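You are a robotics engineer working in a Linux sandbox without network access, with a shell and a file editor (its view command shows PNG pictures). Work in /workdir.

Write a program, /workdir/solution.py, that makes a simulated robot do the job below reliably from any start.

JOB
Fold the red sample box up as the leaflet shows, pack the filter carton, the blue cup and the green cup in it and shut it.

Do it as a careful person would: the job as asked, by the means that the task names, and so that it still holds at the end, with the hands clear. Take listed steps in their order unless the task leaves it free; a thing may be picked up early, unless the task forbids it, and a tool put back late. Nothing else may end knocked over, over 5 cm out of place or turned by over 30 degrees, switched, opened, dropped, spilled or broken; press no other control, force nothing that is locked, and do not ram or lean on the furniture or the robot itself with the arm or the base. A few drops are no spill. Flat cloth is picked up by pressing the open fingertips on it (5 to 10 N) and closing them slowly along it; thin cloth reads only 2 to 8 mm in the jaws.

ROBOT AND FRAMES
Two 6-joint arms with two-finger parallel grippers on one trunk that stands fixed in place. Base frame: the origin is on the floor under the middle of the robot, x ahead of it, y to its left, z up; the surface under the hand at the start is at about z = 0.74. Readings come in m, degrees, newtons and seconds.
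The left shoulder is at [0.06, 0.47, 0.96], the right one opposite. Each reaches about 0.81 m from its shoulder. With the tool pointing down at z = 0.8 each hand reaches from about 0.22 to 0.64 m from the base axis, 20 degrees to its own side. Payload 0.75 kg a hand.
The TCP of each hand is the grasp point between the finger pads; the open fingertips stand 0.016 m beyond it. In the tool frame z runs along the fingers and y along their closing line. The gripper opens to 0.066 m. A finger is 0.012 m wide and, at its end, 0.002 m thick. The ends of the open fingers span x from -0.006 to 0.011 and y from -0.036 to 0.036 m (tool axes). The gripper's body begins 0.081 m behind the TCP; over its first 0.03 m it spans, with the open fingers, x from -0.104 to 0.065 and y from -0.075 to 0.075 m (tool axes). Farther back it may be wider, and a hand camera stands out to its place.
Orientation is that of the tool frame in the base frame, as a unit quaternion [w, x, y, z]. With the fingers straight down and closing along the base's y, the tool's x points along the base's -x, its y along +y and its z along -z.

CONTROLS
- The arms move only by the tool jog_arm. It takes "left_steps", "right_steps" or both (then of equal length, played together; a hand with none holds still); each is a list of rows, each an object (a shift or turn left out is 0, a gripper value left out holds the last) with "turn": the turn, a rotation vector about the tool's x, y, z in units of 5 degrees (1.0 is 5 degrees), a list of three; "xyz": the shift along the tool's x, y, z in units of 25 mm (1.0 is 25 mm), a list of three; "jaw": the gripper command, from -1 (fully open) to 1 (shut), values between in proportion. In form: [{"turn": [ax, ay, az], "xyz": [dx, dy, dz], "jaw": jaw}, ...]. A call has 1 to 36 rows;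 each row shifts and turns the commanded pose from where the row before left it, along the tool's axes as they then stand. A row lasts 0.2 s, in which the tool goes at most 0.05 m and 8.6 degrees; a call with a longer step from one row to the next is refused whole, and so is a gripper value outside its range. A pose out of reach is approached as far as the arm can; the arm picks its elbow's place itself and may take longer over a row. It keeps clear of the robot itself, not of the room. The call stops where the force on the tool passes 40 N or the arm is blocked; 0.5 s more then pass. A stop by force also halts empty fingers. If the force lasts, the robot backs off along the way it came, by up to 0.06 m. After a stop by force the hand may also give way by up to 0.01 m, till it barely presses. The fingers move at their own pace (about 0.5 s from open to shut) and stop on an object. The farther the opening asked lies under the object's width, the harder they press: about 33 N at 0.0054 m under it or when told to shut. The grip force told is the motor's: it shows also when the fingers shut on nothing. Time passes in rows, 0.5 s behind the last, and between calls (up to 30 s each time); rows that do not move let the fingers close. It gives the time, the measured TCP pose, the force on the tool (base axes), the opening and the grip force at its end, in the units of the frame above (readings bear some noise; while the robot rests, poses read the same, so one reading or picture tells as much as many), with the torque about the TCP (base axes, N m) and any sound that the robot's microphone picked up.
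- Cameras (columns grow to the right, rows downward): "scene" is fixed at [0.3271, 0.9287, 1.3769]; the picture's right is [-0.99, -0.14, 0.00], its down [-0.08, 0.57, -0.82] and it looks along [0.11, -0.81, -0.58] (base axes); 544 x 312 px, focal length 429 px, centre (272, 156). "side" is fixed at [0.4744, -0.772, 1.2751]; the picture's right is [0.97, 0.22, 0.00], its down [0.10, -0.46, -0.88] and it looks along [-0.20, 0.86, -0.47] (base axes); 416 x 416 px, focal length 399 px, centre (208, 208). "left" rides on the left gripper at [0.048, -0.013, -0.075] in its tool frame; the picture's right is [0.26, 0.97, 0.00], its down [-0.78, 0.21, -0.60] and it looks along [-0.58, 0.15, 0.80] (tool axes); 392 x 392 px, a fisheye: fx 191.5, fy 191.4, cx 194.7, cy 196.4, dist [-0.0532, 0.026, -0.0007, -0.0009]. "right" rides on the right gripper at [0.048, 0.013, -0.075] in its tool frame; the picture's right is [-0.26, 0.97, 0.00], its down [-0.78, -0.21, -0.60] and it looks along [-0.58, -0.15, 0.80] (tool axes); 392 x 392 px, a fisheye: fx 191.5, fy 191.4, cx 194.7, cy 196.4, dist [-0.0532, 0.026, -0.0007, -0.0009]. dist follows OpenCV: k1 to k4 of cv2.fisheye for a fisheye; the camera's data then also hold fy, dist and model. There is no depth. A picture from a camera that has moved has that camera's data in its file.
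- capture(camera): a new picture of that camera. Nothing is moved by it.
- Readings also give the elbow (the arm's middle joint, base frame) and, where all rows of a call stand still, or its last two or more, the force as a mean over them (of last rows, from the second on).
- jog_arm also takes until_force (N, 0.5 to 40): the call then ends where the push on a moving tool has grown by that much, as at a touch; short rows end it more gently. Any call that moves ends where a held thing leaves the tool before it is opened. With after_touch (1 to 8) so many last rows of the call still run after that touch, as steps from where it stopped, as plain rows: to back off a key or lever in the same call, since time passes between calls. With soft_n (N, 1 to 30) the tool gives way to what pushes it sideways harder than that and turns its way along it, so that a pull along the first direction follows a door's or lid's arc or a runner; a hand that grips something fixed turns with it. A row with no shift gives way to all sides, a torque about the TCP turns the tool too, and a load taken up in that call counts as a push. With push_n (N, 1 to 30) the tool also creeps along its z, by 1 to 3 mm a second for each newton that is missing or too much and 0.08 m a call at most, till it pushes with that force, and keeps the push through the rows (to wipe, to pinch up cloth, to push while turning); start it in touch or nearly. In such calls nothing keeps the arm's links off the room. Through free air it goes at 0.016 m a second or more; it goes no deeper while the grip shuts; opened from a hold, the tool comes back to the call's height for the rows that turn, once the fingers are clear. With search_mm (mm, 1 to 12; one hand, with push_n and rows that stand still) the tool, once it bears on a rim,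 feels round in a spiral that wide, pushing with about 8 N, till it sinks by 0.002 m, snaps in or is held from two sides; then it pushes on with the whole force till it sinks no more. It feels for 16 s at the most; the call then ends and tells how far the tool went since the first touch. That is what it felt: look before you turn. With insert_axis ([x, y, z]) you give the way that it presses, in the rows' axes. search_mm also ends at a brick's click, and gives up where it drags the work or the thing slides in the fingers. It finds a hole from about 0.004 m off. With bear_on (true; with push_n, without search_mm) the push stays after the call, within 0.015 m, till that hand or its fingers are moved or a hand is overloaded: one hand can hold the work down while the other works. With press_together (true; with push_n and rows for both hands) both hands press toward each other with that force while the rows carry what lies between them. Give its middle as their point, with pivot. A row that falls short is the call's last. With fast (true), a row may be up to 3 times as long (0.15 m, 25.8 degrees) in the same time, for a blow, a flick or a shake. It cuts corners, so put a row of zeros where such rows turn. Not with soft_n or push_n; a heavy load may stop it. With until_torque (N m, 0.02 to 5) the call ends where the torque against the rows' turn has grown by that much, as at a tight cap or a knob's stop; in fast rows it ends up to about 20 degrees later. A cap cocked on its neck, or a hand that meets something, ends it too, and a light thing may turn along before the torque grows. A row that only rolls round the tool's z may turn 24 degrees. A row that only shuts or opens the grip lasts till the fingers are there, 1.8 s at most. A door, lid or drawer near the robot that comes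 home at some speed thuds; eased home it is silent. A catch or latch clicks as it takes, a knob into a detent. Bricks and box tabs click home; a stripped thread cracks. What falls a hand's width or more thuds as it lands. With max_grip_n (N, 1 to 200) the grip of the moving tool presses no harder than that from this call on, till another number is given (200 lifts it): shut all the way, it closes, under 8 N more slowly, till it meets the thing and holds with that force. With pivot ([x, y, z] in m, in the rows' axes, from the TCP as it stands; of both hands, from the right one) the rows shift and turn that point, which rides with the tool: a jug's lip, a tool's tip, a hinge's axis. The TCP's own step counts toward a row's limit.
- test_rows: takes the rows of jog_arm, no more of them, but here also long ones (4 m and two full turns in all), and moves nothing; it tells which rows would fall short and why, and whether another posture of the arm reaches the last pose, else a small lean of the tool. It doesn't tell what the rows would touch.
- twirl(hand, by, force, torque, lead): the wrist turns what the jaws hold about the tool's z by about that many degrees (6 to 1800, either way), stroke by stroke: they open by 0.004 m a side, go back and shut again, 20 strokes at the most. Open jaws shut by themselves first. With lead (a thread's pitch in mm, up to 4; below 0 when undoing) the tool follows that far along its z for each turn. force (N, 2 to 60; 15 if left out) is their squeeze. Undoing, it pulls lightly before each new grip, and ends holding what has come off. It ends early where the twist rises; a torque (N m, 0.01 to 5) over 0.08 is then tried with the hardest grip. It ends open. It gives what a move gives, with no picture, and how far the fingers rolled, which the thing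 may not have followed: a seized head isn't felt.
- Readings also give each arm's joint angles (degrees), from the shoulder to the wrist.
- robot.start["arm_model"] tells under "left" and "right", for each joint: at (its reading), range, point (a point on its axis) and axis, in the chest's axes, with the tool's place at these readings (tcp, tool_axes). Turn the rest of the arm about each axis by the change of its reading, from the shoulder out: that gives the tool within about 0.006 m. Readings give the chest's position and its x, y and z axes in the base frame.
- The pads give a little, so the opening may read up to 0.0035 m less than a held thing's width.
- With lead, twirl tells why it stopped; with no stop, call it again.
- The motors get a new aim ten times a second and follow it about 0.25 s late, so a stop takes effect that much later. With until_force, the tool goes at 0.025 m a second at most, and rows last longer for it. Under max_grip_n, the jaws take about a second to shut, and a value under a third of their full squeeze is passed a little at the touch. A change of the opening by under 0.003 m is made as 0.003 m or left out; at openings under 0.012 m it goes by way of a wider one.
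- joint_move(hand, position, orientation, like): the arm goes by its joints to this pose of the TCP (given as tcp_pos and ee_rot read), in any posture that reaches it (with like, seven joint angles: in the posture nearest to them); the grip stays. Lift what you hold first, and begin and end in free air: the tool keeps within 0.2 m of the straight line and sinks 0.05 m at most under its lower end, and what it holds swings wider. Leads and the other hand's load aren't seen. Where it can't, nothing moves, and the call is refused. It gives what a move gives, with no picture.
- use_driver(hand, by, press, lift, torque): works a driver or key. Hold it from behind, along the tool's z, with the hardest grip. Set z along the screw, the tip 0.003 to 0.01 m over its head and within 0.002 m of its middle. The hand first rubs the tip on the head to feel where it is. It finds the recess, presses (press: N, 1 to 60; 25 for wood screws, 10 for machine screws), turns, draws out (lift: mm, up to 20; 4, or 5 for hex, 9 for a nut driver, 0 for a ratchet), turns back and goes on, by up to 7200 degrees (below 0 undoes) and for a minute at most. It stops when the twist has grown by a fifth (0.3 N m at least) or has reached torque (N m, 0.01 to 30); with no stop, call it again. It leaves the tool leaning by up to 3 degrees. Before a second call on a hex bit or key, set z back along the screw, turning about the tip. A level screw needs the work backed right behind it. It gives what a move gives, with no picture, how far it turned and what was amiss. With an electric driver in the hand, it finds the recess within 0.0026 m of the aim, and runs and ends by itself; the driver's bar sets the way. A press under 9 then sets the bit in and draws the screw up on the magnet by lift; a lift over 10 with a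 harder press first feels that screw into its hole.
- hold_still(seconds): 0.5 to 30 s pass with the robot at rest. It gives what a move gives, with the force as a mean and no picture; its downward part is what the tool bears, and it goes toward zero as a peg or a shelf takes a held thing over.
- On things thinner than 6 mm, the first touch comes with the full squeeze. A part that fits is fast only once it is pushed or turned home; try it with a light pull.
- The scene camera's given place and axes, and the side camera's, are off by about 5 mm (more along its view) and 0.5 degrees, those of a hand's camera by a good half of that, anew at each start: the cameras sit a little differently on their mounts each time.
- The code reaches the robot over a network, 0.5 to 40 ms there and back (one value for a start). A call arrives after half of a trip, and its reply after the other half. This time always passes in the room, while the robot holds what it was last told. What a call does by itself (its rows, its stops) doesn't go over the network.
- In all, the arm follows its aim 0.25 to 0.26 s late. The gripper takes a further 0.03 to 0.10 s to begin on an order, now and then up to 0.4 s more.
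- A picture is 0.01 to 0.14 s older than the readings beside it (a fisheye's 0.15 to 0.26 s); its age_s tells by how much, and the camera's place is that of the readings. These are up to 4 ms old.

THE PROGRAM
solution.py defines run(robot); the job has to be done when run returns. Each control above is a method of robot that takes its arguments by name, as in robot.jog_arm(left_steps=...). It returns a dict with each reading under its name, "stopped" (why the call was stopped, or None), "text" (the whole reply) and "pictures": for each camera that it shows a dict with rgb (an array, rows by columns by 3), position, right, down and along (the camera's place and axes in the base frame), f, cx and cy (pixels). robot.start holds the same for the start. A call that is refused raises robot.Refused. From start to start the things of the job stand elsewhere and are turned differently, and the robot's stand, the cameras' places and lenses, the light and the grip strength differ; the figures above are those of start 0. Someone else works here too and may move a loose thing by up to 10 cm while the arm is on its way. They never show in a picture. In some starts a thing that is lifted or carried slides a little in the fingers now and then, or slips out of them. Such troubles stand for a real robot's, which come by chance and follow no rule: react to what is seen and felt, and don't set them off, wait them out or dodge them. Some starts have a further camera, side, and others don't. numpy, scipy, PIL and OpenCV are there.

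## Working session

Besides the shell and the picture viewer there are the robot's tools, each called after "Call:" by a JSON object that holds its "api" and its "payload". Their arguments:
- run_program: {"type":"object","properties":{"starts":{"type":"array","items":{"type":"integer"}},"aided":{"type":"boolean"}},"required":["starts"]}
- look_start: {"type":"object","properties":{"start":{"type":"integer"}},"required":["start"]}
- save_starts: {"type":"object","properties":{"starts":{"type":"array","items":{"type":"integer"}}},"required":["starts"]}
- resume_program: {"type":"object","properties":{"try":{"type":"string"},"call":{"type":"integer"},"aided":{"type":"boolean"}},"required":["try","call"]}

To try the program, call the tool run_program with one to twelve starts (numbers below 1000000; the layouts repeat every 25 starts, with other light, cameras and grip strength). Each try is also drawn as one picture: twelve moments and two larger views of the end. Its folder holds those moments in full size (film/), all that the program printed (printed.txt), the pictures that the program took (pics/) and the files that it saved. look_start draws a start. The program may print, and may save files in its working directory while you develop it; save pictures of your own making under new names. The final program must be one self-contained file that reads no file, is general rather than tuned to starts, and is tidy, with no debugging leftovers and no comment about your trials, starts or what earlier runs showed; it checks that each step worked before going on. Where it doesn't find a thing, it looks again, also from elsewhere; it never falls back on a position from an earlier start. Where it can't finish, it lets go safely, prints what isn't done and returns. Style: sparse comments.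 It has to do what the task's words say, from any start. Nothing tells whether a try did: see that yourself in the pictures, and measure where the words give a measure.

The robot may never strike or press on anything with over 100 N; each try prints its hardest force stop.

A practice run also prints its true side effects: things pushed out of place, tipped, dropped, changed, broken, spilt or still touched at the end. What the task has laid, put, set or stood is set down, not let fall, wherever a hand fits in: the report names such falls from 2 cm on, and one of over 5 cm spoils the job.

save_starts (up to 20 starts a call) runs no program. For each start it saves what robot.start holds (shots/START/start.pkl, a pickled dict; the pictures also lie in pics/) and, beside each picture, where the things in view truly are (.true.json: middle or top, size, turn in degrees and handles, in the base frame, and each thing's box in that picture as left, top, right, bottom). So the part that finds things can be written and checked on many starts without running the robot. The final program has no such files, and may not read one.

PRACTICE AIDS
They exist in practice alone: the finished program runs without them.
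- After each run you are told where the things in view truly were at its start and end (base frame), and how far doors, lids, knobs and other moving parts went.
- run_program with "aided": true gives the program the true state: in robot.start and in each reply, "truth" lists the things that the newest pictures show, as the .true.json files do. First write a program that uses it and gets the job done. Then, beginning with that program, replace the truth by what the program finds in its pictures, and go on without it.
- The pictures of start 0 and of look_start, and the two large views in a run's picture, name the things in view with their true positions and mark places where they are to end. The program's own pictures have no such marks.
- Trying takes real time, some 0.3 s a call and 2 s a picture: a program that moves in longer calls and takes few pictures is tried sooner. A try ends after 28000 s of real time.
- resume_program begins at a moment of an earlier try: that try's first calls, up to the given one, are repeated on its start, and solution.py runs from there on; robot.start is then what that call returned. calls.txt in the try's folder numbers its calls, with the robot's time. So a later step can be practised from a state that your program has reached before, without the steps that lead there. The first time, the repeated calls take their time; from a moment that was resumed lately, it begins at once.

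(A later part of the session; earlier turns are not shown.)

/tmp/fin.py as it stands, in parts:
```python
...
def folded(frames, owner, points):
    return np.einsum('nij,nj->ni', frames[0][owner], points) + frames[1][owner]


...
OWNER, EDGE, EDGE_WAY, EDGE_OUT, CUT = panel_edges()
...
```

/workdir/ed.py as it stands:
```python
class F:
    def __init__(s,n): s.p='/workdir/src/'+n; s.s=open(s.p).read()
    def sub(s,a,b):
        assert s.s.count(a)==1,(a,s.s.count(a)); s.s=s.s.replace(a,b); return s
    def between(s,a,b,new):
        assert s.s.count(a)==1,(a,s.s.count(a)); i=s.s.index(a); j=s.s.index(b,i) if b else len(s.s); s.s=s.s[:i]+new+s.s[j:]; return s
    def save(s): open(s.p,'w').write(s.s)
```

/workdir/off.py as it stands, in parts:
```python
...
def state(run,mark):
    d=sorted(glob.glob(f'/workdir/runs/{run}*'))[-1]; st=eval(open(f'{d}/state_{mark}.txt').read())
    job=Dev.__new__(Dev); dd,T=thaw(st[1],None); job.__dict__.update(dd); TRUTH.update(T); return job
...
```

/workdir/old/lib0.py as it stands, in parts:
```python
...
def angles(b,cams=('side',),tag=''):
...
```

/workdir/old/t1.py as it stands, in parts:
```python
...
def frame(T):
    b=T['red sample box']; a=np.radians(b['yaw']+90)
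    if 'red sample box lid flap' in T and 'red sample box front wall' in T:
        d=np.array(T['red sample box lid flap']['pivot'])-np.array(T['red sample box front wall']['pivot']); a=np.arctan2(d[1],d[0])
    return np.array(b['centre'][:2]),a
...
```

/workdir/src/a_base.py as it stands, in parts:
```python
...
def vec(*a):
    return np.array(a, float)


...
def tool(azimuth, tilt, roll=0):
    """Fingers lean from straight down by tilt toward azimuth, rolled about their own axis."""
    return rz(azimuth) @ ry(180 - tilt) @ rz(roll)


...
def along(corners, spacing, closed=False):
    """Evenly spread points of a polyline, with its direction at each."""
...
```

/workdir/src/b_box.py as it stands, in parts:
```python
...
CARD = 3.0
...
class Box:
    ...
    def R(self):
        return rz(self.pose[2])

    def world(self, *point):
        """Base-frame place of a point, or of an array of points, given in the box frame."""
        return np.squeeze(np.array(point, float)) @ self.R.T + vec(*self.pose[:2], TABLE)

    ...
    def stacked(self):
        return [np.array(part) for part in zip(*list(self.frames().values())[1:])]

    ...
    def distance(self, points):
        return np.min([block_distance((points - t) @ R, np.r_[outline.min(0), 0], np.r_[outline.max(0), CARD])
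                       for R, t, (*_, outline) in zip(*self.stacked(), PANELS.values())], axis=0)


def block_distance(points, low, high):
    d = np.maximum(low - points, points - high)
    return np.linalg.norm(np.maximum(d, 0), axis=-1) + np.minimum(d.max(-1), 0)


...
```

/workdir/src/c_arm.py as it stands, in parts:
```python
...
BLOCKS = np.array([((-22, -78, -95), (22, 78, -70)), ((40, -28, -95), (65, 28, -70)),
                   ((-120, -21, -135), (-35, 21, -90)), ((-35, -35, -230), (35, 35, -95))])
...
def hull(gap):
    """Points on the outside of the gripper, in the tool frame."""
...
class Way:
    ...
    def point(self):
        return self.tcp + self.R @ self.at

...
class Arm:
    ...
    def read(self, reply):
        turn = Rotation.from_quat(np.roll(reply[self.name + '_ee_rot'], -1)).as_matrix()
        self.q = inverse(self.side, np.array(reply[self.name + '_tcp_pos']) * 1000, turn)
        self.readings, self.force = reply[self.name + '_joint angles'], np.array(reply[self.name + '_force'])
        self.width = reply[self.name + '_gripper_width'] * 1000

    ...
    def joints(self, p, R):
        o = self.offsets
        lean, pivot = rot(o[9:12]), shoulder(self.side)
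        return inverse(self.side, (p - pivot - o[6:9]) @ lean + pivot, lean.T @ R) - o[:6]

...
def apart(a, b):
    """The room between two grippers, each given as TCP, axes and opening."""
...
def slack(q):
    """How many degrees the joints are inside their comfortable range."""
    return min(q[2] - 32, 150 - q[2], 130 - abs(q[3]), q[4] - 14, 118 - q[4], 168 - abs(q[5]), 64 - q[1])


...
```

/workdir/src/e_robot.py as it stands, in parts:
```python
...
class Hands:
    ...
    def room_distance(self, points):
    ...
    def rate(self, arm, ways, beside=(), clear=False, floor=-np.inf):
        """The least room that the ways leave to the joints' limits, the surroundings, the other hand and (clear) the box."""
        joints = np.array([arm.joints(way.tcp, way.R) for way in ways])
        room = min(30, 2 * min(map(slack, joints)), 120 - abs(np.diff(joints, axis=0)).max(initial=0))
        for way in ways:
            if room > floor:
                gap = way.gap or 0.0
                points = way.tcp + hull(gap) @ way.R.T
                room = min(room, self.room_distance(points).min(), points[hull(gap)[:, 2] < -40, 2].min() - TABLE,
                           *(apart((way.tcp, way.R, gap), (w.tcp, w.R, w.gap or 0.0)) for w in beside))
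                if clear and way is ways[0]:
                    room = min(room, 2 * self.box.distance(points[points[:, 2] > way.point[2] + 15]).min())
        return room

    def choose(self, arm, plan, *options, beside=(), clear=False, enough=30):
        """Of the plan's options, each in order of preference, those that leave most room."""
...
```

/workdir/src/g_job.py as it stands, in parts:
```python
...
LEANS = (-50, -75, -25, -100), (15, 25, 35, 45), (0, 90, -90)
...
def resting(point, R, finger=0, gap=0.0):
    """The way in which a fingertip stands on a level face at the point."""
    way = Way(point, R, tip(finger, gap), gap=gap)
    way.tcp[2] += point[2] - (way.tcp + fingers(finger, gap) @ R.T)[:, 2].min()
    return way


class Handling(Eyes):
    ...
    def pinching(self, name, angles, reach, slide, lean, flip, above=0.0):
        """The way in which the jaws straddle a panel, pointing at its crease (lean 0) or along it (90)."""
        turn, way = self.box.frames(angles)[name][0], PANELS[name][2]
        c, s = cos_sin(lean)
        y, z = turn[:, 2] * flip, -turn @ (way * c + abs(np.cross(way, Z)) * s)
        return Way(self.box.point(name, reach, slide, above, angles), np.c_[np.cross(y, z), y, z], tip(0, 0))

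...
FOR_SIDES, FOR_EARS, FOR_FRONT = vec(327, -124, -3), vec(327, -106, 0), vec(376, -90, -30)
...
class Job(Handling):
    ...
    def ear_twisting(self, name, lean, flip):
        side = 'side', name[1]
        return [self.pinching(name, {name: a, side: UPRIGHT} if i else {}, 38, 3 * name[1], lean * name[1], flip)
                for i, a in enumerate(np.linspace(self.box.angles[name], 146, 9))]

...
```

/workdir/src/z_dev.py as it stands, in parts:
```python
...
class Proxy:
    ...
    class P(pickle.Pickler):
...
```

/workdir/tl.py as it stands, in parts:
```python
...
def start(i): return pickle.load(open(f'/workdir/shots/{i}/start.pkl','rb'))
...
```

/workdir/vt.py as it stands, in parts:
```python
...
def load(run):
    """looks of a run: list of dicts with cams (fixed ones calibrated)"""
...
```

```bash
cd /workdir && cat src/c_arm.py | sed -n 1,125p; sed -n 1,92p src/b_box.py; cat off.py
```

```text
# ---------------------------------------------------------------- the arms

OPEN = 66.0
DEAD_BAND = vec(0.12, 0.8, 0.43, 0.2, 0.22, 0.15)
SAG = vec(0, 1.0, 0.5, 0, 0, 0)
CLOSE_ENOUGH = vec(0.07, 0.08, 0.1, 0.3, 0.17, 0.5)
GIVE = vec(0.7, 0.2, 0.2, 0.3, 0.05, 0.3)  # degrees for each N m
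BLOCKS = np.array([((-22, -78, -95), (22, 78, -70)), ((40, -28, -95), (65, 28, -70)),
                   ((-120, -21, -135), (-35, 21, -90)), ((-35, -35, -230), (35, 35, -95))])
FINGER_EDGES = (([(-1.2, 33.3, 11.7), (-15.9, 37, -30.3)], (-1, -1, 0)),
                ([(1.9, 33, 14.7), (6.9, 33, 14.7)], (0, -1, 1)),
                ([(9.6, 37, 11.7), (15, 46.3, -13.3)], (1, 0, 0.5)))


def tip(finger=0, gap=OPEN):
    """The end of the finger on the tool's +y or -y side, or (0) the middle between them."""
    return vec(4.5, finger * (gap / 2 + 1), 16.2)


@functools.lru_cache(None)
def finger_points(finger, gap, spacing):
    """Points on the four edges of a finger, in the tool frame."""
    rings = [[(x, finger * (gap / 2 + y), z) for x in xs for y in ys]
             for z, xs, ys in ((16.2, (0, 10), (0, 2)), (-28, (-16, 20), (4, 22)), (-68, (-27, 30), (7, 28)))]
    return np.vstack([rings[0]] + [along(edge, spacing)[0] for edge in zip(*rings)])


@functools.lru_cache(None)
def hull(gap):
    """Points on the outside of the gripper, in the tool frame."""
    points = [*finger_points(1, gap, 10), *finger_points(-1, gap, 10)]
    for low, high in BLOCKS:
        axes = [np.linspace(a, b, 2 + (b - a) // 30) for a, b in zip(low, high)]
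        points += list(np.stack(np.meshgrid(*axes), -1).reshape(-1, 3))
    return np.array(points)


class Way:
    """A pose to pass: the tool's point `at` lies at p. push is a force to exert there, gap the jaws' opening."""

    def __init__(self, p, R, at=(0, 0, 0), push=(0, 0, 0), gap=None):
        self.at, self.R, self.push, self.gap = vec(*at), R, vec(*push), gap
        self.tcp = p - R @ self.at

    @property
    def point(self):
        return self.tcp + self.R @ self.at

    def shifted(self, shift, push=(0, 0, 0)):
        return Way(self.point + shift, self.R, self.at, push, self.gap)

    def swung(self, hinge, turn):
        return Way(hinge + rot(turn) @ (self.point - hinge), rot(turn) @ self.R, self.at, self.push, self.gap)


class Arm:
    def __init__(self, name, reply):
        self.name, self.side = name, SIGN[name]
        self.offsets = np.zeros(18)  # of the joints, the shoulder's place and turn, the camera's place and turn
        self.gap, self.middle, self.holding, self.carrying = OPEN, SAG.copy(), None, False
        self.read(reply)
        p, R = forward(self.side, self.q)
        camera = Camera(reply['pictures'][name])
        self.mount = vec(48.1, -12.8 * self.side, -74.9), R.T @ camera.R
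        self.restart()

    def read(self, reply):
        turn = Rotation.from_quat(np.roll(reply[self.name + '_ee_rot'], -1)).as_matrix()
        self.q = inverse(self.side, np.array(reply[self.name + '_tcp_pos']) * 1000, turn)
        self.readings, self.force = reply[self.name + '_joint angles'], np.array(reply[self.name + '_force'])
        self.width = reply[self.name + '_gripper_width'] * 1000

    def restart(self):
        self.sent, self.aim = self.q, self.q
        self.heading, self.run, self.push, self.at = np.zeros(6), np.zeros(6), np.zeros(3), np.zeros(3)

    def pose(self, q=None, offsets=None):
        """Where the TCP truly is at these joint readings."""
        o = self.offsets if offsets is None else offsets
        p, R = forward(self.side, (self.q if q is None else q) + o[:6])
        lean, pivot = rot(o[9:12]), shoulder(self.side)
        return lean @ (p - pivot) + pivot + o[6:9], lean @ R

    def joints(self, p, R):
        o = self.offsets
        lean, pivot = rot(o[9:12]), shoulder(self.side)
        return inverse(self.side, (p - pivot - o[6:9]) @ lean + pivot, lean.T @ R) - o[:6]

    def camera_pose(self, q=None, offsets=None):
        o = self.offsets if offsets is None else offsets
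        p, R = self.pose(q, o)
        return p + R @ (self.mount[0] + o[12:15]), R @ rot(o[15:]) @ self.mount[1]

    def where(self, at):
        p, R = self.pose()
        return p + R @ at

    def body(self, q):
        p, R = self.pose(q)
        return p + hull(self.gap) @ R.T

    def row(self, q, gap, push=np.zeros(3), at=np.zeros(3)):
        """The next row toward joint readings q, led by what friction, sag and the push will take off it."""
        step, self.aim, self.gap, self.push, self.at = q - self.aim, q, gap, push, at
        self.heading = np.clip(self.heading + step / 0.08, -1, 1)
        self.run = np.where(self.run * step >= 0, self.run + step, step)
        torque = np.degrees(jacobian(self.side, q, at)[:3].T @ push) / 1000
        p0, R0 = forward(self.side, self.sent)
        self.sent = q + DEAD_BAND * self.heading - self.middle + GIVE * torque
        p, R = forward(self.side, self.sent)
        return {'xyz': (R0.T @ (p - p0) / 25).tolist(), 'turn': (rotvec(R0.T @ R) / 5).tolist(),
                'jaw': float(1 - 2 * self.gap / OPEN)}

    def learn(self):
        """After a move through free air: where the joints come to rest beside their aim."""
        rest = np.clip(self.q - self.sent + DEAD_BAND * self.heading, SAG - 1, SAG + 1)
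        self.middle += 0.3 * (rest - self.middle) * (abs(self.run) > 0.5)

    def correct(self):
        """Leads the joints on that rest beside their aim, and lets friction hold the others."""
        miss = self.q - self.aim
        off = abs(miss) > CLOSE_ENOUGH
        self.middle = np.clip(self.middle + miss * off * 0.35, SAG - 1, SAG + 1)


# ---------------------------------------------------------------- the box
# Box frame: origin under the middle of the base, x toward the lid, y to the left.

CARD = 3.0


def mirrored(half):
    return list(half) + [(x, -y) for x, y in half[::-1]]


def make_panels():
    """name: (parent, point of the crease, way from the crease to the free edge, flat outline)"""
    panels = {
        'base': (None, (0, 0), (1, 0), mirrored([(-64.1, 91.2), (64, 91.2)])),
        'front': ('base', (-64.1, 0), (-1, 0), mirrored([(-113.3, 92.7), (-64.1, 92.7)])),
        'top': ('front', (-113.3, 0), (-1, 0), mirrored([(-119.3, 90), (-113.3, 90)])),
        'inner': ('top', (-119.3, 0), (-1, 0), mirrored([(-166.2, 86.5), (-119.3, 89.2)])),
        'back': ('base', (64, 0), (1, 0), mirrored([(64, 92.7), (113, 92.7)])),
        'lid': ('back', (113, 0), (1, 0), mirrored([(113, 88), (231, 88)])),
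        'flap': ('lid', (231, 0), (1, 0), mirrored([(231, 82.6), (272.5, 71.4)]))}
    for s in (1, -1):
        for name, parent, at, way, outline in (
                ('side', 'base', (0, 91.2), (0, 1), [(-60.8, 91.2), (-60.8, 141), (60.8, 141), (60.8, 91.2)]),
                ('front ear', ('side', s), (-60.8, 117), (-1, 0),
                 [(-60.8, 94.5), (-120.7, 94.5), (-120.7, 129), (-100, 139.3), (-60.8, 139.3)]),
                ('back ear', ('side', s), (60.8, 117), (1, 0),
                 [(60.8, 139.3), (97.5, 139.3), (117.8, 129), (117.8, 94.5), (60.8, 94.5)]),
                ('wing', 'lid', (171, 86.7), (0, 1),
                 [(119.5, 86.7), (121.2, 94), (126.2, 102.5), (142.3, 117.6), (164, 128.5), (209.4, 128.5), (224.7, 86.7)])):
            panels[name, s] = parent, at * vec(1, s), way * vec(1, s), np.array(outline)[::s] * (1, s)
    return {k: (parent, np.r_[at, CARD / 2], np.r_[way, 0.0], np.array(outline, float))
            for k, (parent, at, way, outline) in panels.items()}


PANELS = make_panels()
OUTLINE = np.array(mirrored([
    (-166.2, 32.5), (-169.3, 33.5), (-169.3, 66), (-166.2, 67.3), (-166.2, 86.5), (-120.7, 89.2), (-120.7, 129),
    (-100, 139.3), (-61, 139.3), (-61, 140.9), (61, 140.9), (61, 139.3), (97.5, 139.3), (117.8, 129), (117.8, 94.5),
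    (119.5, 87), (121.2, 94), (126.2, 102.5), (142.3, 117.6), (164, 128.5), (209.4, 128.5), (224.2, 88.4),
    (231.4, 88.4), (231.4, 82.6), (272.5, 71.4)]))
RIM, RIM_WAY = along(np.c_[OUTLINE, np.full(len(OUTLINE), CARD)], 5, closed=True)
RIM, RIM_WAY = (a[(abs(abs(RIM[:, 0]) - 119) > 3) | (abs(RIM[:, 1]) > 97)] for a in (RIM, RIM_WAY))
RIM_OUT = np.cross(Z, RIM_WAY)


class Box:
    def __init__(self, x, y, yaw):
        self.pose = vec(x, y, yaw)
        self.angles = dict.fromkeys(PANELS, 0.0)

    @property
    def R(self):
        return rz(self.pose[2])

    def world(self, *point):
        """Base-frame place of a point, or of an array of points, given in the box frame."""
        return np.squeeze(np.array(point, float)) @ self.R.T + vec(*self.pose[:2], TABLE)

    def local(self, points):
        return (points - vec(*self.pose[:2], TABLE)) @ self.R

    def frames(self, angles=None):
        """For each panel the turn and shift that take its flat points into the base frame."""
        angles = {**self.angles, **(angles or {})}
        frames = {None: (self.R, self.world(0, 0, 0))}
        for name, (parent, at, way, _) in PANELS.items():
            R, t = frames[parent]
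            fold = rot(np.cross(way, Z) * angles[name]) if angles[name] else np.eye(3)
            frames[name] = R @ fold, t + R @ (at - fold @ at)
        return frames

    def stacked(self):
        return [np.array(part) for part in zip(*list(self.frames().values())[1:])]

    def point(self, name, reach, slide=0.0, above=0.0, angles=None):
        """A point of a panel: reach from its crease, slide along it, above its inner face."""
        _, at, way, _ = PANELS[name]
        R, t = self.frames(angles)[name]
        return R @ (at + way * reach + abs(np.cross(way, Z)) * slide + Z * above) + t

    def distance(self, points):
        return np.min([block_distance((points - t) @ R, np.r_[outline.min(0), 0], np.r_[outline.max(0), CARD])
                       for R, t, (*_, outline) in zip(*self.stacked(), PANELS.values())], axis=0)


def block_distance(points, low, high):
    d = np.maximum(low - points, points - high)
    return np.linalg.norm(np.maximum(d, 0), axis=-1) + np.minimum(d.max(-1), 0)


"""offline: load a marked state without a robot"""
import glob,sys,os
os.chdir('/tmp')
for f in sorted(glob.glob('/workdir/src/[a-z]_*.py')): exec(compile(open(f).read(),f,'exec'))
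def state(run,mark):
    d=sorted(glob.glob(f'/workdir/runs/{run}*'))[-1]; st=eval(open(f'{d}/state_{mark}.txt').read())
    job=Dev.__new__(Dev); dd,T=thaw(st[1],None); job.__dict__.update(dd); TRUTH.update(T); return job
np.set_printoptions(precision=1,suppress=True,linewidth=200)
def why(job,arm,ways,beside=()):
    for w in ways:
        q=arm.joints(w.tcp,w.R); g=w.gap or 0.; P=w.tcp+hull(g)@w.R.T
        st=np.maximum(map_coordinates(job.obstacles,((P-GROUND[0,0])[:,:2]/CELL).T,order=1,mode='nearest'),P[:,2]-TABLE-270).min()
        print('   ',arm.name[0],q.round(),'slack',round(slack(q)),'plate',round(block_distance(P,*PLATE).min()),'stand',round(st),'table',round(P[hull(g)[:,2]<-40][:,2].min()-TABLE),'apart',[round(min([apart((w.tcp,w.R,g),(b.tcp,b.R,b.gap or 0.)) for b in beside],default=99))])
```

```bash
cd /workdir && sed -n 1,125p src/a_base.py
```

```text
"""Folds the red sample box, packs it and shuts it. Lengths are in mm, angles in degrees."""
import contextlib
import copy
import functools
import itertools
import re

import cv2
import numpy as np
from scipy.ndimage import binary_opening, distance_transform_edt, label, map_coordinates
from scipy.spatial.transform import Rotation

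TABLE = 740.0
SIGN = {'left': 1, 'right': -1}
X, Y, Z = np.eye(3)


class Failed(Exception):
    pass


def vec(*a):
    return np.array(a, float)


def unit(v):
    return v / (np.linalg.norm(v, axis=-1, keepdims=True) + 1e-12)


def rot(v):
    return Rotation.from_rotvec(v, degrees=True).as_matrix()


def rotvec(R):
    return Rotation.from_matrix(R).as_rotvec(degrees=True)


def cos_sin(a):
    return np.cos(np.radians(a)), np.sin(np.radians(a))


def rz(a):
    c, s = cos_sin(a)
    return np.array([[c, -s, 0], [s, c, 0], [0, 0, 1]])


def ry(a):
    c, s = cos_sin(a)
    return np.array([[c, 0, s], [0, 1, 0], [-s, 0, c]])


def tool(azimuth, tilt, roll=0):
    """Fingers lean from straight down by tilt toward azimuth, rolled about their own axis."""
    return rz(azimuth) @ ry(180 - tilt) @ rz(roll)


# ---------------------------------------------------------------- kinematics

UPPER, FORE, HAND, KINK = 305.94, 300.0, 199.7, 11.31


def shoulder(side):
    return vec(60, 470 * side, 960)


def chain(side, q):
    """Points and axes of the six joints, TCP and tool axes."""
    waist = rz(q[0])
    elbow = shoulder(side) + waist @ ry(q[1] + KINK)[:, 2] * UPPER
    fore = waist @ ry(q[1] + q[2]) @ rz(q[3])
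    wrist = elbow + fore[:, 2] * FORE
    R = fore @ ry(q[4]) @ rz(q[5])
    points = np.array([shoulder(side), shoulder(side), elbow, wrist, wrist, wrist])
    axes = np.array([Z, waist[:, 1], waist[:, 1], fore[:, 2], fore[:, 1], R[:, 2]])
    return points, axes, wrist + R[:, 2] * HAND, R


def forward(side, q):
    return chain(side, q)[2:]


def inverse(side, p, R):
    d = p - R[:, 2] * HAND - shoulder(side)
    bend = np.arccos(np.clip((d @ d - UPPER ** 2 - FORE ** 2) / (2 * UPPER * FORE), -1, 1))
    lean = np.arctan2(np.hypot(d[0], d[1]), d[2]) - np.arctan2(FORE * np.sin(bend), UPPER + FORE * np.cos(bend))
    waist, lean, bend = np.degrees([np.arctan2(d[1], d[0]), lean, bend])
    M = (rz(waist) @ ry(lean + bend)).T @ R
    w = np.degrees([np.arctan2(M[1, 2], M[0, 2]), np.arccos(np.clip(M[2, 2], -1, 1)), np.arctan2(M[2, 1], -M[2, 0])])
    return np.r_[waist, lean - KINK, bend + KINK, w]


def jacobian(side, q, point=np.zeros(3)):
    """Shift of a point of the tool (mm) and its turn (degrees) for each degree of the joints."""
    points, axes, p, R = chain(side, q)
    return np.r_[np.radians(np.cross(axes, p + R @ point - points).T), axes.T]


# ---------------------------------------------------------------- pictures

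class Camera:
    def __init__(self, picture):
        self.rgb = picture['rgb']
        self.p = np.array(picture['position']) * 1000
        u, _, v = np.linalg.svd(np.array([picture[k] for k in ('right', 'down', 'along')]).T)
        self.R = u @ v
        self.f = vec(picture['f'], picture.get('fy', picture['f']))
        self.c = vec(picture['cx'], picture['cy'])
        self.dist = picture['dist'] if picture.get('model') == 'fisheye' else None

    def bend(self, a):
        return a * (1 + sum(k * a ** (2 * i + 2) for i, k in enumerate(self.dist)))

    def project(self, points, move=None):
        """Pixels of the points; move is a further shift and turn of the camera."""
        p, R = (self.p, self.R) if move is None else (self.p + move[:3], rot(move[3:]) @ self.R)
        c = (points - p) @ R
        if self.dist is None:
            return self.c + self.f * c[..., :2] / np.maximum(c[..., 2:], 1e-3)
        r = np.linalg.norm(c[..., :2], axis=-1, keepdims=True) + 1e-9
        return self.c + self.f * c[..., :2] / r * self.bend(np.minimum(np.arctan2(r, c[..., 2:]), 1.5))

    def rays(self, pixels):
        m = (pixels - self.c) / self.f
        if self.dist is None:
            return unit(np.concatenate([m, np.ones_like(m[..., :1])], -1)) @ self.R.T
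```

```bash
cd /workdir && sed -n 125,189p src/c_arm.py; sed -n 1,40p src/d_track.py; grep -n "choice right\|choice left" runs/08[1-7]_start*/log.txt | grep -E "\((130|110|0|-110), -?(75|10|20|50), 3" | sed -E 's/runs\/([0-9]+)_start([0-9]+)\/log.txt:[0-9]+:/\1 \2 /' | awk '{print $1,$4,$5,$6,$8,$9,$10,$11}' | sort | uniq -c | sort -k2,2 -k3,3 -k4,5 | awk '{print}' | cut -c1-80 | grep "^ *[0-9]* 087" | head -70
```

```text
        self.middle = np.clip(self.middle + miss * off * 0.35, SAG - 1, SAG + 1)
        self.heading = -np.sign(miss) * off

    def fit_fingers(self, cameras):
        """The camera's shift on its mount, from where the open fingers stand in its pictures."""
        light = np.percentile([c.rgb.max(2) for c in cameras], 75, axis=0).astype(np.float32)
        dark = -np.log(cv2.GaussianBlur(light, (0, 0), 0.7) + 10)
        camera = copy.copy(cameras[0])
        camera.p, camera.R = self.mount
        points, ways, out = [], [], []
        for flip in (vec(1, 1, 1), vec(1, -1, 1)):
            for (a, b), side in FINGER_EDGES:
                points += list(np.linspace(a, b, 8) * flip)
                ways += [unit(np.subtract(b, a)) * flip] * 8
                out += [side * flip] * 8
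        points, ways, out = np.array(points), np.array(ways), np.array(out)
        shifts = np.stack(np.meshgrid(*[np.arange(-9, 9.1, 1.5)] * 3), -1).reshape(-1, 1, 3)
        pixels, n = camera.project(points - shifts), normals(camera, points, ways, out)[1]
        contrast = np.clip(sample(dark, pixels - 2 * n) - sample(dark, pixels + 2 * n), 0, 0.5)
        move = np.r_[shifts[contrast.sum(1).argmax(), 0], 0, 0, 0]
        for reach in (4, 3, 2):
            pixels, n = normals(camera, points, ways, out, move)
            edge, drop = find_drops(dark, pixels, n, reach)
            move, firmness = robust_step(lambda m: ((camera.project(points, m) - edge) * n).sum(1)[drop > 0.15],
                                         move, reach / 4, vec(3, 3, 3, 0.3, 0.3, 0.3))
        return move, firmness


def apart(a, b):
    """The room between two grippers, each given as TCP, axes and opening."""
    room = np.inf
    for (p, R, gap), (other, turn, opening) in ((a, b), (b, a)):
        points = (other + hull(opening) @ turn.T - p) @ R
        jaws = [((-w, -gap / 2 - d, low), (w, gap / 2 + d, high)) for w, d, low, high in ((28, 28, -70, -20), (17, 17, -20, 16))]
        room = min(room, *(block_distance(points, *np.array(block)).min() for block in [*BLOCKS, *jaws]))
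    return room - 6


def slack(q):
    """How many degrees the joints are inside their comfortable range."""
    return min(q[2] - 32, 150 - q[2], 130 - abs(q[3]), q[4] - 14, 118 - q[4], 168 - abs(q[5]), 64 - q[1])


def weights(firmness, slack):
    """Turns an error into standard deviations, given how firmly it was measured and the model's own slack."""
    return np.linalg.cholesky(np.linalg.inv(np.linalg.inv(firmness + 1e-6 * np.eye(6)) + np.diag(slack ** 2))).T


OFFSET_SIZES = 2 * vec(0.7, 0.5, 0.5, 3, 3, 3, 3, 3, 2, 0.25, 0.25, 0.01, 3, 3, 3, 0.3, 0.3, 0.3)


def fit_arms(arms, views, fingers, pose):
    """Fits the arms' offsets and the blank's pose to views: (arm, readings, camera in the box frame, weights)."""
    def residual(x):
        offsets, box = dict(zip(arms, x[:36].reshape(2, 18))), Box(*pose + x[36:])
        out = [W @ (offsets[arm][12:] - move) for arm, (move, W) in fingers.items()]
        for arm, q, (p, R), W in views:
            cp, cR = arm.camera_pose(q, offsets[arm])
            out.append(W @ np.r_[cp - box.world(p), rotvec(cR @ (box.R @ R).T)])
        return np.concatenate(out)
    x = np.r_[arms[0].offsets, arms[1].offsets, 0, 0, 0]
    for scale in (20, 6, 2):
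        x, _ = robust_step(residual, x, scale, np.r_[OFFSET_SIZES, OFFSET_SIZES, 50, 50, 50], 2)
    arms[0].offsets, arms[1].offsets = x[:36].reshape(2, 18)
    return pose + x[36:], np.linalg.norm(residual(x)[12:].reshape(-1, 6), axis=1)


# ---------------------------------------------------------------- following the box

def panel_sides(outline):
    """Outward normals of a panel's sides, and how far out each lies."""
    out = unit(np.roll(outline, -1, 0) - outline) @ [[0, 1], [-1, 0]]
    out *= np.sign(((outline - outline.mean(0)) * out).sum(1, keepdims=True))
    return out, (out * outline).sum(1)


def panel_edges():
    """Points round each flat panel: its number, their place, direction and outward normal, and which are cut."""
    parts = []
    for number, (_, _, _, outline) in enumerate(PANELS.values()):
        points, ways = along(np.c_[outline, np.full(len(outline), CARD / 2)], 8, closed=True)
        out = np.cross(Z, ways)
        out *= np.sign(((points[:, :2] - outline.mean(0)) * out[:, :2]).sum(1, keepdims=True))
        cut = ~np.any([((points + out)[:, :2] @ n.T < limit).all(1) for n, limit in SIDES], axis=0)
        parts.append((np.full(len(points), number), points, ways, out, cut))
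    return map(np.concatenate, zip(*parts))


def panel_faces():
    """Points spread over the flat panels: their panel's number and their place."""
    points = np.mgrid[-160:272:20, -130:131:20].reshape(2, -1).T
    owner, index = np.nonzero([(points @ out.T < limit).all(1) for out, limit in SIDES])
    return owner, np.c_[points[index], np.full(len(index), CARD / 2)]


def folded(frames, owner, points):
    return np.einsum('nij,nj->ni', frames[0][owner], points) + frames[1][owner]


SIDES = [panel_sides(panel[3]) for panel in PANELS.values()]
OWNER, EDGE, EDGE_WAY, EDGE_OUT, CUT = panel_edges()
FACES, CREASES = panel_faces(), list(PANELS)[1:]


class Sight:
      1 087 left [(130, 75, -75, 35, 0] 12.1
      1 087 left [(130, 75, -75, 35, 0] 14.5
      1 087 left [(130, 75, -75, 35, 0] 15.2
      1 087 left [(130, 75, -75, 35, 0] 15.3
      1 087 left [(130, 75, -75, 35, 90] 12.9
      1 087 left [(130, 75, -75, 45, 0] 13.9
      4 087 left [(130, 75, -75, 45, -90] 1.2
      1 087 right [(110, -10, -100, 35, -90] 6.4
      1 087 right [(110, -10, -100, 35, -90] 7.3
      1 087 right [(110, -10, -100, 35, -90] 8.3
      1 087 right [(110, -10, -100, 35, -90] 8.5
      1 087 right [(110, -10, -75, 15, 0] 27
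      2 087 right [(110, -10, -100, 35, -90] 8.2
      1 087 right [(130, -75, -75, 45, 0] 4.3
      2 087 right [(130, -75, -75, 45, 0] 4.4
      2 087 right [(130, -75, -75, 45, 0] 4.6
      7 087 right [(130, -75, -75, 45, 0] 4.5
```

```bash
cd /workdir && python3 - <<'E'
from ed import F
f=F('c_arm.py')
f.sub('''@functools.lru_cache(None)
def finger_points(finger, gap, spacing):
    """Points on the four edges of a finger, in the tool frame."""
    rings = [[(x, finger * (gap / 2 + y), z) for x in xs for y in ys]
             for z, xs, ys in ((16.2, (0, 10), (0, 2)), (-28, (-16, 20), (4, 22)), (-68, (-27, 30), (7, 28)))]
    return np.vstack([rings[0]] + [along(edge, spacing)[0] for edge in zip(*rings)])
''','''@functools.lru_cache(None)
def finger_points(finger, gap, spacing):
    """Points on the four edges of a finger, in the tool frame."""
    rings = [[(x, finger * (gap / 2 + y), z) for x in (x0, x1) for y in (y0, y1)] for z, x0, y0, x1, y1 in FINGER[::-1]]
    return np.vstack([rings[0]] + [along(edge, spacing)[0] for edge in zip(*rings)])
''')
f.sub('''FINGER_EDGES =''','''FINGER = np.array([(-68, -27, 7, 30, 28), (-28, -16, 4, 20, 22), (16.2, 0, 0, 10, 2)])  # z, least x and y, most x and y
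FINGER_EDGES =''')
f.sub('''class Way:''','''def tool_distance(points, gap):
    """How far points, given in the tool frame, lie outside the gripper."""
    x, y, z = points.T
    x0, y0, x1, y1 = (np.interp(z, FINGER[:, 0], limits) for limits in FINGER[:, 1:].T)
    finger = block_distance(np.c_[x, abs(y) - gap / 2, z], np.c_[x0, y0, 0 * z - 68], np.c_[x1, y1, 0 * z + 16.2])
    return np.min([finger, *(block_distance(points, *block) for block in BLOCKS)], axis=0)


class Way:''')
f.save()
f=F('e_robot.py')
f.sub('''                    room = min(room, 2 * self.box.distance(points[points[:, 2] > way.point[2] + 15]).min())
''','''                    edges = folded(self.box.stacked(), OWNER, EDGE)
                    edges = edges[edges[:, 2] > way.point[2] + 8]
                    room = min(room, 2 * self.box.distance(points[points[:, 2] > way.point[2] + 15]).min(),
                               2 * tool_distance((edges - way.tcp) @ way.R, gap).min(initial=30))
''')
f.save()
E
cat > t51.py <<'E'
exec(open('/workdir/off.py').read())
import sys,time
log=lambda *a:None
def parts(job,arm,way,beside):
    q=arm.joints(way.tcp,way.R); P=way.tcp+hull(0.)@way.R.T; e=folded(job.box.stacked(),OWNER,EDGE); e=e[e[:,2]>way.point[2]+8]
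    return dict(slack=round(slack(q)),room=round(job.room_distance(P).min()),apart=round(min(apart((way.tcp,way.R,0.),(b.tcp,b.R,b.gap or 0.)) for b in beside)),box=round(job.box.distance(P[P[:,2]>way.point[2]+15]).min()),solid=round(tool_distance((e-way.tcp)@way.R,0.).min()))
EARS=(('back ear', 1), ('front ear', 1), ('back ear', -1), ('front ear', -1))
for run in sys.argv[1:]:
  for mark,name in zip((7,7,8,9),EARS):
    job=state(run,mark); job.box.angles[name]=0.
    arm,other=job.arms[::name[1]]
    option=job.choose(arm,lambda *o: job.ear_twisting(name,*o)[::2],(105,90,75,118),(1,-1))
    beside=job.ear_twisting(name,*option)[::2]
    far = 1 if name[0] == 'front ear' else -1
    print(run,name,job.box.pose,option,round(job.rate(arm,beside)))
    res=[]
    for x,y in ((0,20),(0,50),(0,35),(30*far,35),(40*far,50),(110*far,10),(110*far,40),(-110*far,40),(130,75),(150,50),(150,75),(170,60),(90,45),(200,40)):
        best=None
        for az,tilt,roll in itertools.product(*LEANS):
            way=resting(job.box.world(x,y*other.side,CARD),tool(az*other.side,tilt,roll*other.side))
            r=job.rate(other,[way],beside,True)
            if best is None or r>best[0]: best=(r,(az,tilt,roll),way)
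        print('    ',(x,y),round(best[0]),best[1],parts(job,other,best[2],beside))
E
python3 t51.py 087_start38 087_start43 2>&1 | cut -c1-150
```

```text
087_start38 ('back ear', 1) [321.4 -95.3  -2.4] [105, -1] 13
     (0, 20) 4 (-75, 35, -90) {'slack': 2, 'room': 54, 'apart': 21, 'box': 2, 'solid': 3}
     (0, 50) 8 (-25, 15, 90) {'slack': 8, 'room': 28, 'apart': 8, 'box': 7, 'solid': 9}
     (0, 35) 9 (-100, 25, -90) {'slack': 14, 'room': 76, 'apart': 14, 'box': 4, 'solid': 4}
     (-30, 35) 11 (-75, 15, -90) {'slack': 6, 'room': 31, 'apart': 16, 'box': 14, 'solid': 15}
     (-40, 50) 5 (-100, 15, -90) {'slack': 11, 'room': 33, 'apart': 11, 'box': 3, 'solid': 3}
     (-110, 10) -6 (-100, 15, 90) {'slack': 7, 'room': -6, 'apart': 40, 'box': 19, 'solid': 19}
     (-110, 40) -7 (-100, 15, 90) {'slack': 4, 'room': -7, 'apart': 57, 'box': 11, 'solid': 16}
     (110, 40) 10 (-75, 25, -90) {'slack': 11, 'room': 167, 'apart': 20, 'box': 6, 'solid': 5}
     (130, 75) 5 (-100, 35, -90) {'slack': 22, 'room': 190, 'apart': 54, 'box': 3, 'solid': 3}
     (150, 50) 30 (-100, 35, -90) {'slack': 19, 'room': 219, 'apart': 39, 'box': 17, 'solid': 25}
     (150, 75) 30 (-100, 15, -90) {'slack': 21, 'room': 222, 'apart': 34, 'box': 18, 'solid': 22}
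     (170, 60) 30 (-75, 15, -90) {'slack': 21, 'room': 230, 'apart': 35, 'box': 19, 'solid': 31}
     (90, 45) 4 (-75, 15, -90) {'slack': 17, 'room': 151, 'apart': 4, 'box': 6, 'solid': 8}
     (200, 40) 30 (-75, 25, -90) {'slack': 18, 'room': 247, 'apart': 42, 'box': 16, 'solid': 32}
087_start38 ('front ear', 1) [321.4 -95.3  -2.4] [90, 1] 10
     (0, 20) -4 (-100, 45, 90) {'slack': 24, 'room': 22, 'apart': -3, 'box': -1, 'solid': -2}
     (0, 50) 0 (-100, 45, -90) {'slack': 26, 'room': 81, 'apart': 9, 'box': 0, 'solid': 1}
     (0, 35) -3 (-100, 25, 90) {'slack': 0, 'room': 17, 'apart': -3, 'box': 4, 'solid': 3}
     (30, 35) -3 (-100, 25, -90) {'slack': 17, 'room': 106, 'apart': -3, 'box': 4, 'solid': 5}
     (40, 50) 0 (-100, 15, -90) {'slack': 20, 'room': 113, 'apart': 0, 'box': 3, 'solid': 3}
     (110, 10) 15 (-100, 35, -90) {'slack': 21, 'room': 190, 'apart': 17, 'box': 9, 'solid': 8}
     (110, 40) 17 (-75, 15, -90) {'slack': 20, 'room': 171, 'apart': 17, 'box': 12, 'solid': 16}
     (-110, 40) -12 (-100, 25, 90) {'slack': 2, 'room': -12, 'apart': -9, 'box': 3, 'solid': 5}
     (130, 75) 5 (-100, 35, -90) {'slack': 22, 'room': 190, 'apart': 68, 'box': 3, 'solid': 3}
     (150, 50) 30 (-50, 15, -90) {'slack': 18, 'room': 201, 'apart': 34, 'box': 19, 'solid': 21}
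     (150, 75) 30 (-100, 15, -90) {'slack': 21, 'room': 222, 'apart': 57, 'box': 18, 'solid': 22}
     (170, 60) 30 (-50, 15, 0) {'slack': 21, 'room': 214, 'apart': 37, 'box': 17, 'solid': 27}
     (90, 45) 9 (-50, 15, -90) {'slack': 12, 'room': 141, 'apart': 9, 'box': 5, 'solid': 4}
     (200, 40) 30 (-50, 15, 0) {'slack': 17, 'room': 245, 'apart': 50, 'box': 17, 'solid': 35}
087_start38 ('back ear', -1) [321.9 -93.9  -2.4] [90, 1] 30
     (0, 20) -5 (-75, 35, -90) {'slack': 3, 'room': 56, 'apart': -5, 'box': 2, 'solid': -1}
     (0, 50) 2 (-100, 45, 90) {'slack': 13, 'room': 26, 'apart': 3, 'box': 1, 'solid': 3}
     (0, 35) -3 (-50, 25, 90) {'slack': 16, 'room': 1, 'apart': -3, 'box': 6, 'solid': 8}
     (-30, 35) -3 (-75, 25, -90) {'slack': 14, 'room': 30, 'apart': -3, 'box': -1, 'solid': -1}
     (-40, 50) 2 (-100, 45, -90) {'slack': 18, 'room': 46, 'apart': 10, 'box': 1, 'solid': 4}
     (-110, 10) -4 (-100, 15, 90) {'slack': 16, 'room': -4, 'apart': 6, 'box': 19, 'solid': 24}
     (-110, 40) -3 (-100, 15, 90) {'slack': 20, 'room': -3, 'apart': 14, 'box': 19, 'solid': 25}
     (110, 40) -2 (-100, 45, -90) {'slack': 2, 'room': 194, 'apart': -2, 'box': 16, 'solid': 19}
     (130, 75) 10 (-75, 45, -90) {'slack': 10, 'room': 169, 'apart': 20, 'box': 16, 'solid': 24}
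     (150, 50) 6 (-75, 45, -90) {'slack': 6, 'room': 180, 'apart': 6, 'box': 14, 'solid': 13}
     (150, 75) 10 (-75, 45, -90) {'slack': 9, 'room': 171, 'apart': 25, 'box': 16, 'solid': 30}
     (170, 60) 13 (-50, 35, -90) {'slack': 6, 'room': 192, 'apart': 13, 'box': 14, 'solid': 16}
     (90, 45) -1 (-100, 45, -90) {'slack': 5, 'room': 175, 'apart': -1, 'box': 12, 'solid': 14}
     (200, 40) 4 (-50, 45, 90) {'slack': 2, 'room': 164, 'apart': 6, 'box': 10, 'solid': 18}
087_start38 ('front ear', -1) [ 328.2 -101.7   -0.1] [90, -1] 12
     (0, 20) -5 (-100, 45, 90) {'slack': 2, 'room': 30, 'apart': -3, 'box': -1, 'solid': -3}
     (0, 50) 3 (-100, 45, 90) {'slack': 10, 'room': 30, 'apart': 7, 'box': 1, 'solid': 2}
     (0, 35) -4 (-100, 25, -90) {'slack': 11, 'room': 85, 'apart': -4, 'box': 6, 'solid': 7}
     (30, 35) -3 (-100, 25, -90) {'slack': 8, 'room': 115, 'apart': -3, 'box': -1, 'solid': -1}
     (40, 50) -2 (-100, 15, 90) {'slack': 7, 'room': 62, 'apart': -2, 'box': -1, 'solid': -1}
     (110, 10) 7 (-75, 45, -90) {'slack': 5, 'room': 168, 'apart': 23, 'box': 3, 'solid': 5}
     (110, 40) 15 (-75, 35, -90) {'slack': 8, 'room': 171, 'apart': 32, 'box': 7, 'solid': 8}
     (-110, 40) -12 (-100, 25, 90) {'slack': 16, 'room': -12, 'apart': -9, 'box': 16, 'solid': 19}
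     (130, 75) 21 (-75, 35, 90) {'slack': 11, 'room': 126, 'apart': 37, 'box': 17, 'solid': 36}
     (150, 50) 13 (-50, 35, -90) {'slack': 7, 'room': 180, 'apart': 38, 'box': 8, 'solid': 7}
     (150, 75) 19 (-75, 45, 0) {'slack': 9, 'room': 182, 'apart': 78, 'box': 20, 'solid': 25}
     (170, 60) 11 (-50, 35, -90) {'slack': 6, 'room': 189, 'apart': 55, 'box': 15, 'solid': 17}
     (90, 45) 11 (-100, 45, 0) {'slack': 5, 'room': 163, 'apart': 19, 'box': 8, 'solid': 9}
     (200, 40) 3 (-50, 45, 90) {'slack': 1, 'room': 169, 'apart': 21, 'box': 11, 'solid': 16}
087_start43 ('back ear', 1) [322.1 -98.2  -3.6] [105, -1] 8
     (0, 20) 4 (-100, 35, 90) {'slack': 17, 'room': 20, 'apart': 19, 'box': 2, 'solid': 2}
     (0, 50) 10 (-25, 15, 90) {'slack': 9, 'room': 27, 'apart': 10, 'box': 7, 'solid': 8}
     (0, 35) 8 (-100, 25, -90) {'slack': 14, 'room': 76, 'apart': 15, 'box': 4, 'solid': 4}
     (-30, 35) 13 (-75, 15, -90) {'slack': 6, 'room': 31, 'apart': 16, 'box': 14, 'solid': 15}
     (-40, 50) 4 (-100, 15, -90) {'slack': 12, 'room': 33, 'apart': 10, 'box': 3, 'solid': 2}
     (-110, 10) -5 (-100, 15, 90) {'slack': 8, 'room': -5, 'apart': 39, 'box': 18, 'solid': 19}
     (-110, 40) -7 (-100, 15, 90) {'slack': 5, 'room': -7, 'apart': 56, 'box': 10, 'solid': 15}
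     (110, 40) 10 (-75, 25, -90) {'slack': 12, 'room': 166, 'apart': 19, 'box': 7, 'solid': 5}
     (130, 75) 6 (-100, 35, -90) {'slack': 22, 'room': 180, 'apart': 54, 'box': 4, 'solid': 3}
     (150, 50) 30 (-100, 35, -90) {'slack': 18, 'room': 208, 'apart': 40, 'box': 17, 'solid': 26}
     (150, 75) 30 (-100, 15, -90) {'slack': 21, 'room': 213, 'apart': 34, 'box': 19, 'solid': 23}
     (170, 60) 30 (-75, 15, -90) {'slack': 20, 'room': 229, 'apart': 34, 'box': 19, 'solid': 31}
     (90, 45) 4 (-50, 15, -90) {'slack': 13, 'room': 141, 'apart': 4, 'box': 5, 'solid': 4}
     (200, 40) 30 (-75, 25, -90) {'slack': 17, 'room': 236, 'apart': 42, 'box': 16, 'solid': 33}
087_start43 ('front ear', 1) [322.1 -98.2  -3.6] [90, 1] 12
     (0, 20) -5 (-100, 45, 90) {'slack': 25, 'room': 23, 'apart': -3, 'box': -1, 'solid': -2}
     (0, 50) -1 (-100, 45, -90) {'slack': 27, 'room': 81, 'apart': 9, 'box': 0, 'solid': 0}
     (0, 35) -3 (-100, 25, -90) {'slack': 14, 'room': 76, 'apart': -3, 'box': 4, 'solid': 4}
     (30, 35) -3 (-100, 25, -90) {'slack': 18, 'room': 106, 'apart': -3, 'box': 4, 'solid': 4}
     (40, 50) 1 (-100, 15, 90) {'slack': 2, 'room': 52, 'apart': 1, 'box': 2, 'solid': 2}
     (110, 10) 17 (-100, 35, -90) {'slack': 20, 'room': 190, 'apart': 17, 'box': 9, 'solid': 9}
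     (110, 40) 17 (-75, 15, -90) {'slack': 21, 'room': 170, 'apart': 17, 'box': 13, 'solid': 16}
     (-110, 40) -12 (-100, 25, 90) {'slack': 3, 'room': -12, 'apart': -10, 'box': 2, 'solid': 5}
     (130, 75) 6 (-100, 35, -90) {'slack': 22, 'room': 180, 'apart': 68, 'box': 4, 'solid': 3}
     (150, 50) 30 (-50, 15, -90) {'slack': 19, 'room': 200, 'apart': 34, 'box': 19, 'solid': 21}
     (150, 75) 30 (-100, 15, -90) {'slack': 21, 'room': 213, 'apart': 56, 'box': 19, 'solid': 23}
     (170, 60) 30 (-50, 15, 0) {'slack': 21, 'room': 213, 'apart': 37, 'box': 17, 'solid': 28}
     (90, 45) 9 (-50, 15, -90) {'slack': 13, 'room': 141, 'apart': 9, 'box': 5, 'solid': 4}
     (200, 40) 30 (-50, 15, 0) {'slack': 17, 'room': 229, 'apart': 50, 'box': 17, 'solid': 35}
087_start43 ('back ear', -1) [322.7 -95.1  -4.2] [90, 1] 30
     (0, 20) -5 (-100, 45, -90) {'slack': 12, 'room': 86, 'apart': -3, 'box': -1, 'solid': -2}
     (0, 50) 1 (-100, 45, 90) {'slack': 11, 'room': 28, 'apart': 4, 'box': 1, 'solid': 4}
     (0, 35) -3 (-50, 25, 90) {'slack': 15, 'room': 3, 'apart': -3, 'box': 4, 'solid': 7}
     (-30, 35) -3 (-75, 25, -90) {'slack': 14, 'room': 32, 'apart': -3, 'box': 0, 'solid': -2}
     (-40, 50) 0 (-100, 45, -90) {'slack': 18, 'room': 48, 'apart': 11, 'box': 0, 'solid': 4}
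     (-110, 10) -3 (-100, 15, 90) {'slack': 15, 'room': -3, 'apart': 7, 'box': 19, 'solid': 26}
     (-110, 40) -2 (-100, 15, 90) {'slack': 19, 'room': -2, 'apart': 13, 'box': 19, 'solid': 26}
     (110, 40) -2 (-100, 45, -90) {'slack': 0, 'room': 197, 'apart': -2, 'box': 16, 'solid': 17}
     (130, 75) 10 (-75, 45, -90) {'slack': 10, 'room': 172, 'apart': 20, 'box': 16, 'solid': 22}
     (150, 50) 6 (-75, 45, -90) {'slack': 5, 'room': 195, 'apart': 6, 'box': 10, 'solid': 10}
     (150, 75) 10 (-75, 45, -90) {'slack': 8, 'room': 180, 'apart': 24, 'box': 16, 'solid': 27}
     (170, 60) 8 (-50, 35, -90) {'slack': 4, 'room': 196, 'apart': 11, 'box': 13, 'solid': 14}
     (90, 45) -1 (-100, 45, -90) {'slack': 4, 'room': 177, 'apart': -1, 'box': 10, 'solid': 12}
     (200, 40) -1 (-50, 45, 90) {'slack': -1, 'room': 165, 'apart': 2, 'box': 10, 'solid': 19}
087_start43 ('front ear', -1) [323.9 -95.2  -4.4] [105, -1] 5
     (0, 20) 7 (-75, 25, -90) {'slack': 13, 'room': 62, 'apart': 7, 'box': 9, 'solid': 7}
     (0, 50) 11 (-100, 15, -90) {'slack': 10, 'room': 81, 'apart': 17, 'box': 6, 'solid': 7}
     (0, 35) 14 (-100, 25, -90) {'slack': 12, 'room': 83, 'apart': 19, 'box': 7, 'solid': 9}
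     (30, 35) 13 (-100, 25, 90) {'slack': 9, 'room': 53, 'apart': 23, 'box': 6, 'solid': 7}
     (40, 50) 7 (-50, 15, 0) {'slack': 8, 'room': 93, 'apart': 7, 'box': 3, 'solid': 5}
     (110, 10) 0 (-75, 35, -90) {'slack': 2, 'room': 167, 'apart': 54, 'box': 0, 'solid': 0}
     (110, 40) 9 (-75, 35, -90) {'slack': 7, 'room': 170, 'apart': 70, 'box': 4, 'solid': 5}
     (-110, 40) -2 (-100, 15, 90) {'slack': 19, 'room': -2, 'apart': 5, 'box': 19, 'solid': 27}
     (130, 75) 21 (-75, 45, 0) {'slack': 10, 'room': 174, 'apart': 94, 'box': 20, 'solid': 19}
     (150, 50) 10 (-50, 35, -90) {'slack': 5, 'room': 179, 'apart': 77, 'box': 9, 'solid': 6}
     (150, 75) 17 (-50, 35, -90) {'slack': 9, 'room': 181, 'apart': 92, 'box': 9, 'solid': 9}
     (170, 60) 7 (-50, 35, 90) {'slack': 4, 'room': 150, 'apart': 34, 'box': 17, 'solid': 26}
     (90, 45) 9 (-100, 45, 0) {'slack': 5, 'room': 162, 'apart': 46, 'box': 6, 'solid': 6}
     (200, 40) -2 (-50, 45, 90) {'slack': -1, 'room': 167, 'apart': 44, 'box': 10, 'solid': 19}
```

```bash
cd /workdir && cat > t52.py <<'E'
exec(open('/workdir/off.py').read())
log=lambda *a:None
job=state('087_start38',6)
for pose in (FOR_SIDES,FOR_EARS,FOR_FRONT,vec(312,-104,-10)):
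  for a in (60,70,88):
    job.box.pose=pose.copy(); job.box.angles['side',-1]=a
    out=[]
    for lean,flip in ((0,-1),(0,1),(15,-1),(-15,-1)):
        w=job.pinching(('side',-1),{},28,0,lean,flip); q=job.right.joints(w.tcp,w.R); out+=[q[3:].round(),round(job.rate(job.right,[w]))]
    print(pose,a,*out)
E
python3 t52.py; python3 -c "
import pickle;s=pickle.load(open('/workdir/shots/0/start.pkl','rb'));print([j['range'] for j in s['arm_model']['right']['joints']] if 'joints' in s['arm_model']['right'] else s['arm_model']['right'])"
```

```text
[ 327. -124.   -3.] 60 [ 75.  25. 144.] 9 [ 73.  26. -35.] 24 [ 55.  43. 159.] 17 [137.  16.  90.] -15
[ 327. -124.   -3.] 70 [ 45.  23. 179.] -22 [44. 24. -1.] 20 [  40.   43. -180.] -25 [ 83.   2. 148.] -25
[ 327. -124.   -3.] 88 [   6.   36. -136.] 30 [ 6. 37. 43.] 30 [  17.   52. -150.] 30 [ -22.   24. -104.] -4
[ 327. -106.    0.] 60 [ 71.  27. 147.] 17 [ 69.  27. -31.] 27 [ 53.  45. 161.] 13 [129.  15.  97.] -8
[ 327. -106.    0.] 70 [  42.   25. -179.] -23 [41. 26.  1.] 24 [  38.   45. -179.] -22 [ 61.   3. 168.] -22
[ 327. -106.    0.] 88 [   6.   38. -138.] 30 [ 6. 39. 41.] 30 [  17.   55. -150.] 30 [ -21.   25. -108.] -4
[376. -90. -30.] 60 [118.   7. 141.] -13 [112.   8. -36.] -12 [ 81.  26. 168.] 1 [-119.   13.   28.] -17
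[376. -90. -30.] 70 [  24.   13. -124.] -2 [25. 13. 53.] -1 [  51.   29. -157.] 21 [-51.  15. -41.] -10
[376. -90. -30.] 88 [   4.   40. -103.] 30 [ 4. 40. 76.] 30 [  23.   48. -124.] 30 [-20.  39. -77.] 4
[ 312. -104.  -10.] 60 [ 93.  19. 140.] 4 [ 90.  19. -38.] 11 [ 66.  36. 160.] 16 [174.  15.  70.] -88
[ 312. -104.  -10.] 70 [  46.   17. -169.] -1 [45. 18. 11.] 7 [  46.   37. -175.] -13 [-80.   2. -34.] -23
[ 312. -104.  -10.] 88 [   5.   36. -123.] 30 [ 5. 36. 56.] 30 [  20.   49. -141.] 30 [-24.  28. -90.] -4
{'at': [60.26, 13.19, 0.0, 71.63, 0.0, 96.04, 59.93], 'range': [[-175.0, 175.0], [-104.0, 70.0], [0.0, 0.0], [2.0, 178.0], [-175.0, 175.0], [-105.0, 126.0], [-175.0, 175.0]], 'point': [[0.06, -0.47, -0.0481], [0.06, -0.47, 0.0], [0.06, -0.47, 0.0], [0.1227, -0.3602, 0.2785], [0.2215, -0.1872, 0.2965], [0.2709, -0.1008, 0.3056], [0.2701, -0.1021, 0.2008]], 'axis': [[0.0, 0.0, 1.0], [-0.8683, 0.496, 0.0], [0.0, 0.0, 0.0], [-0.8683, 0.496, 0.0], [0.494, 0.8648, 0.0902], [-0.8683, 0.496, 0.0], [-0.0075, -0.0131, -0.9999]], 'slides': [False, False, False, False, False, False, False], 'tcp': [0.2695, -0.1034, 0.1058], 'tool_axes': [[-1.0, -0.005, 0.0068], [-0.0051, 0.9999, -0.0131], [-0.0067, -0.0131, -0.9999]]}
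```

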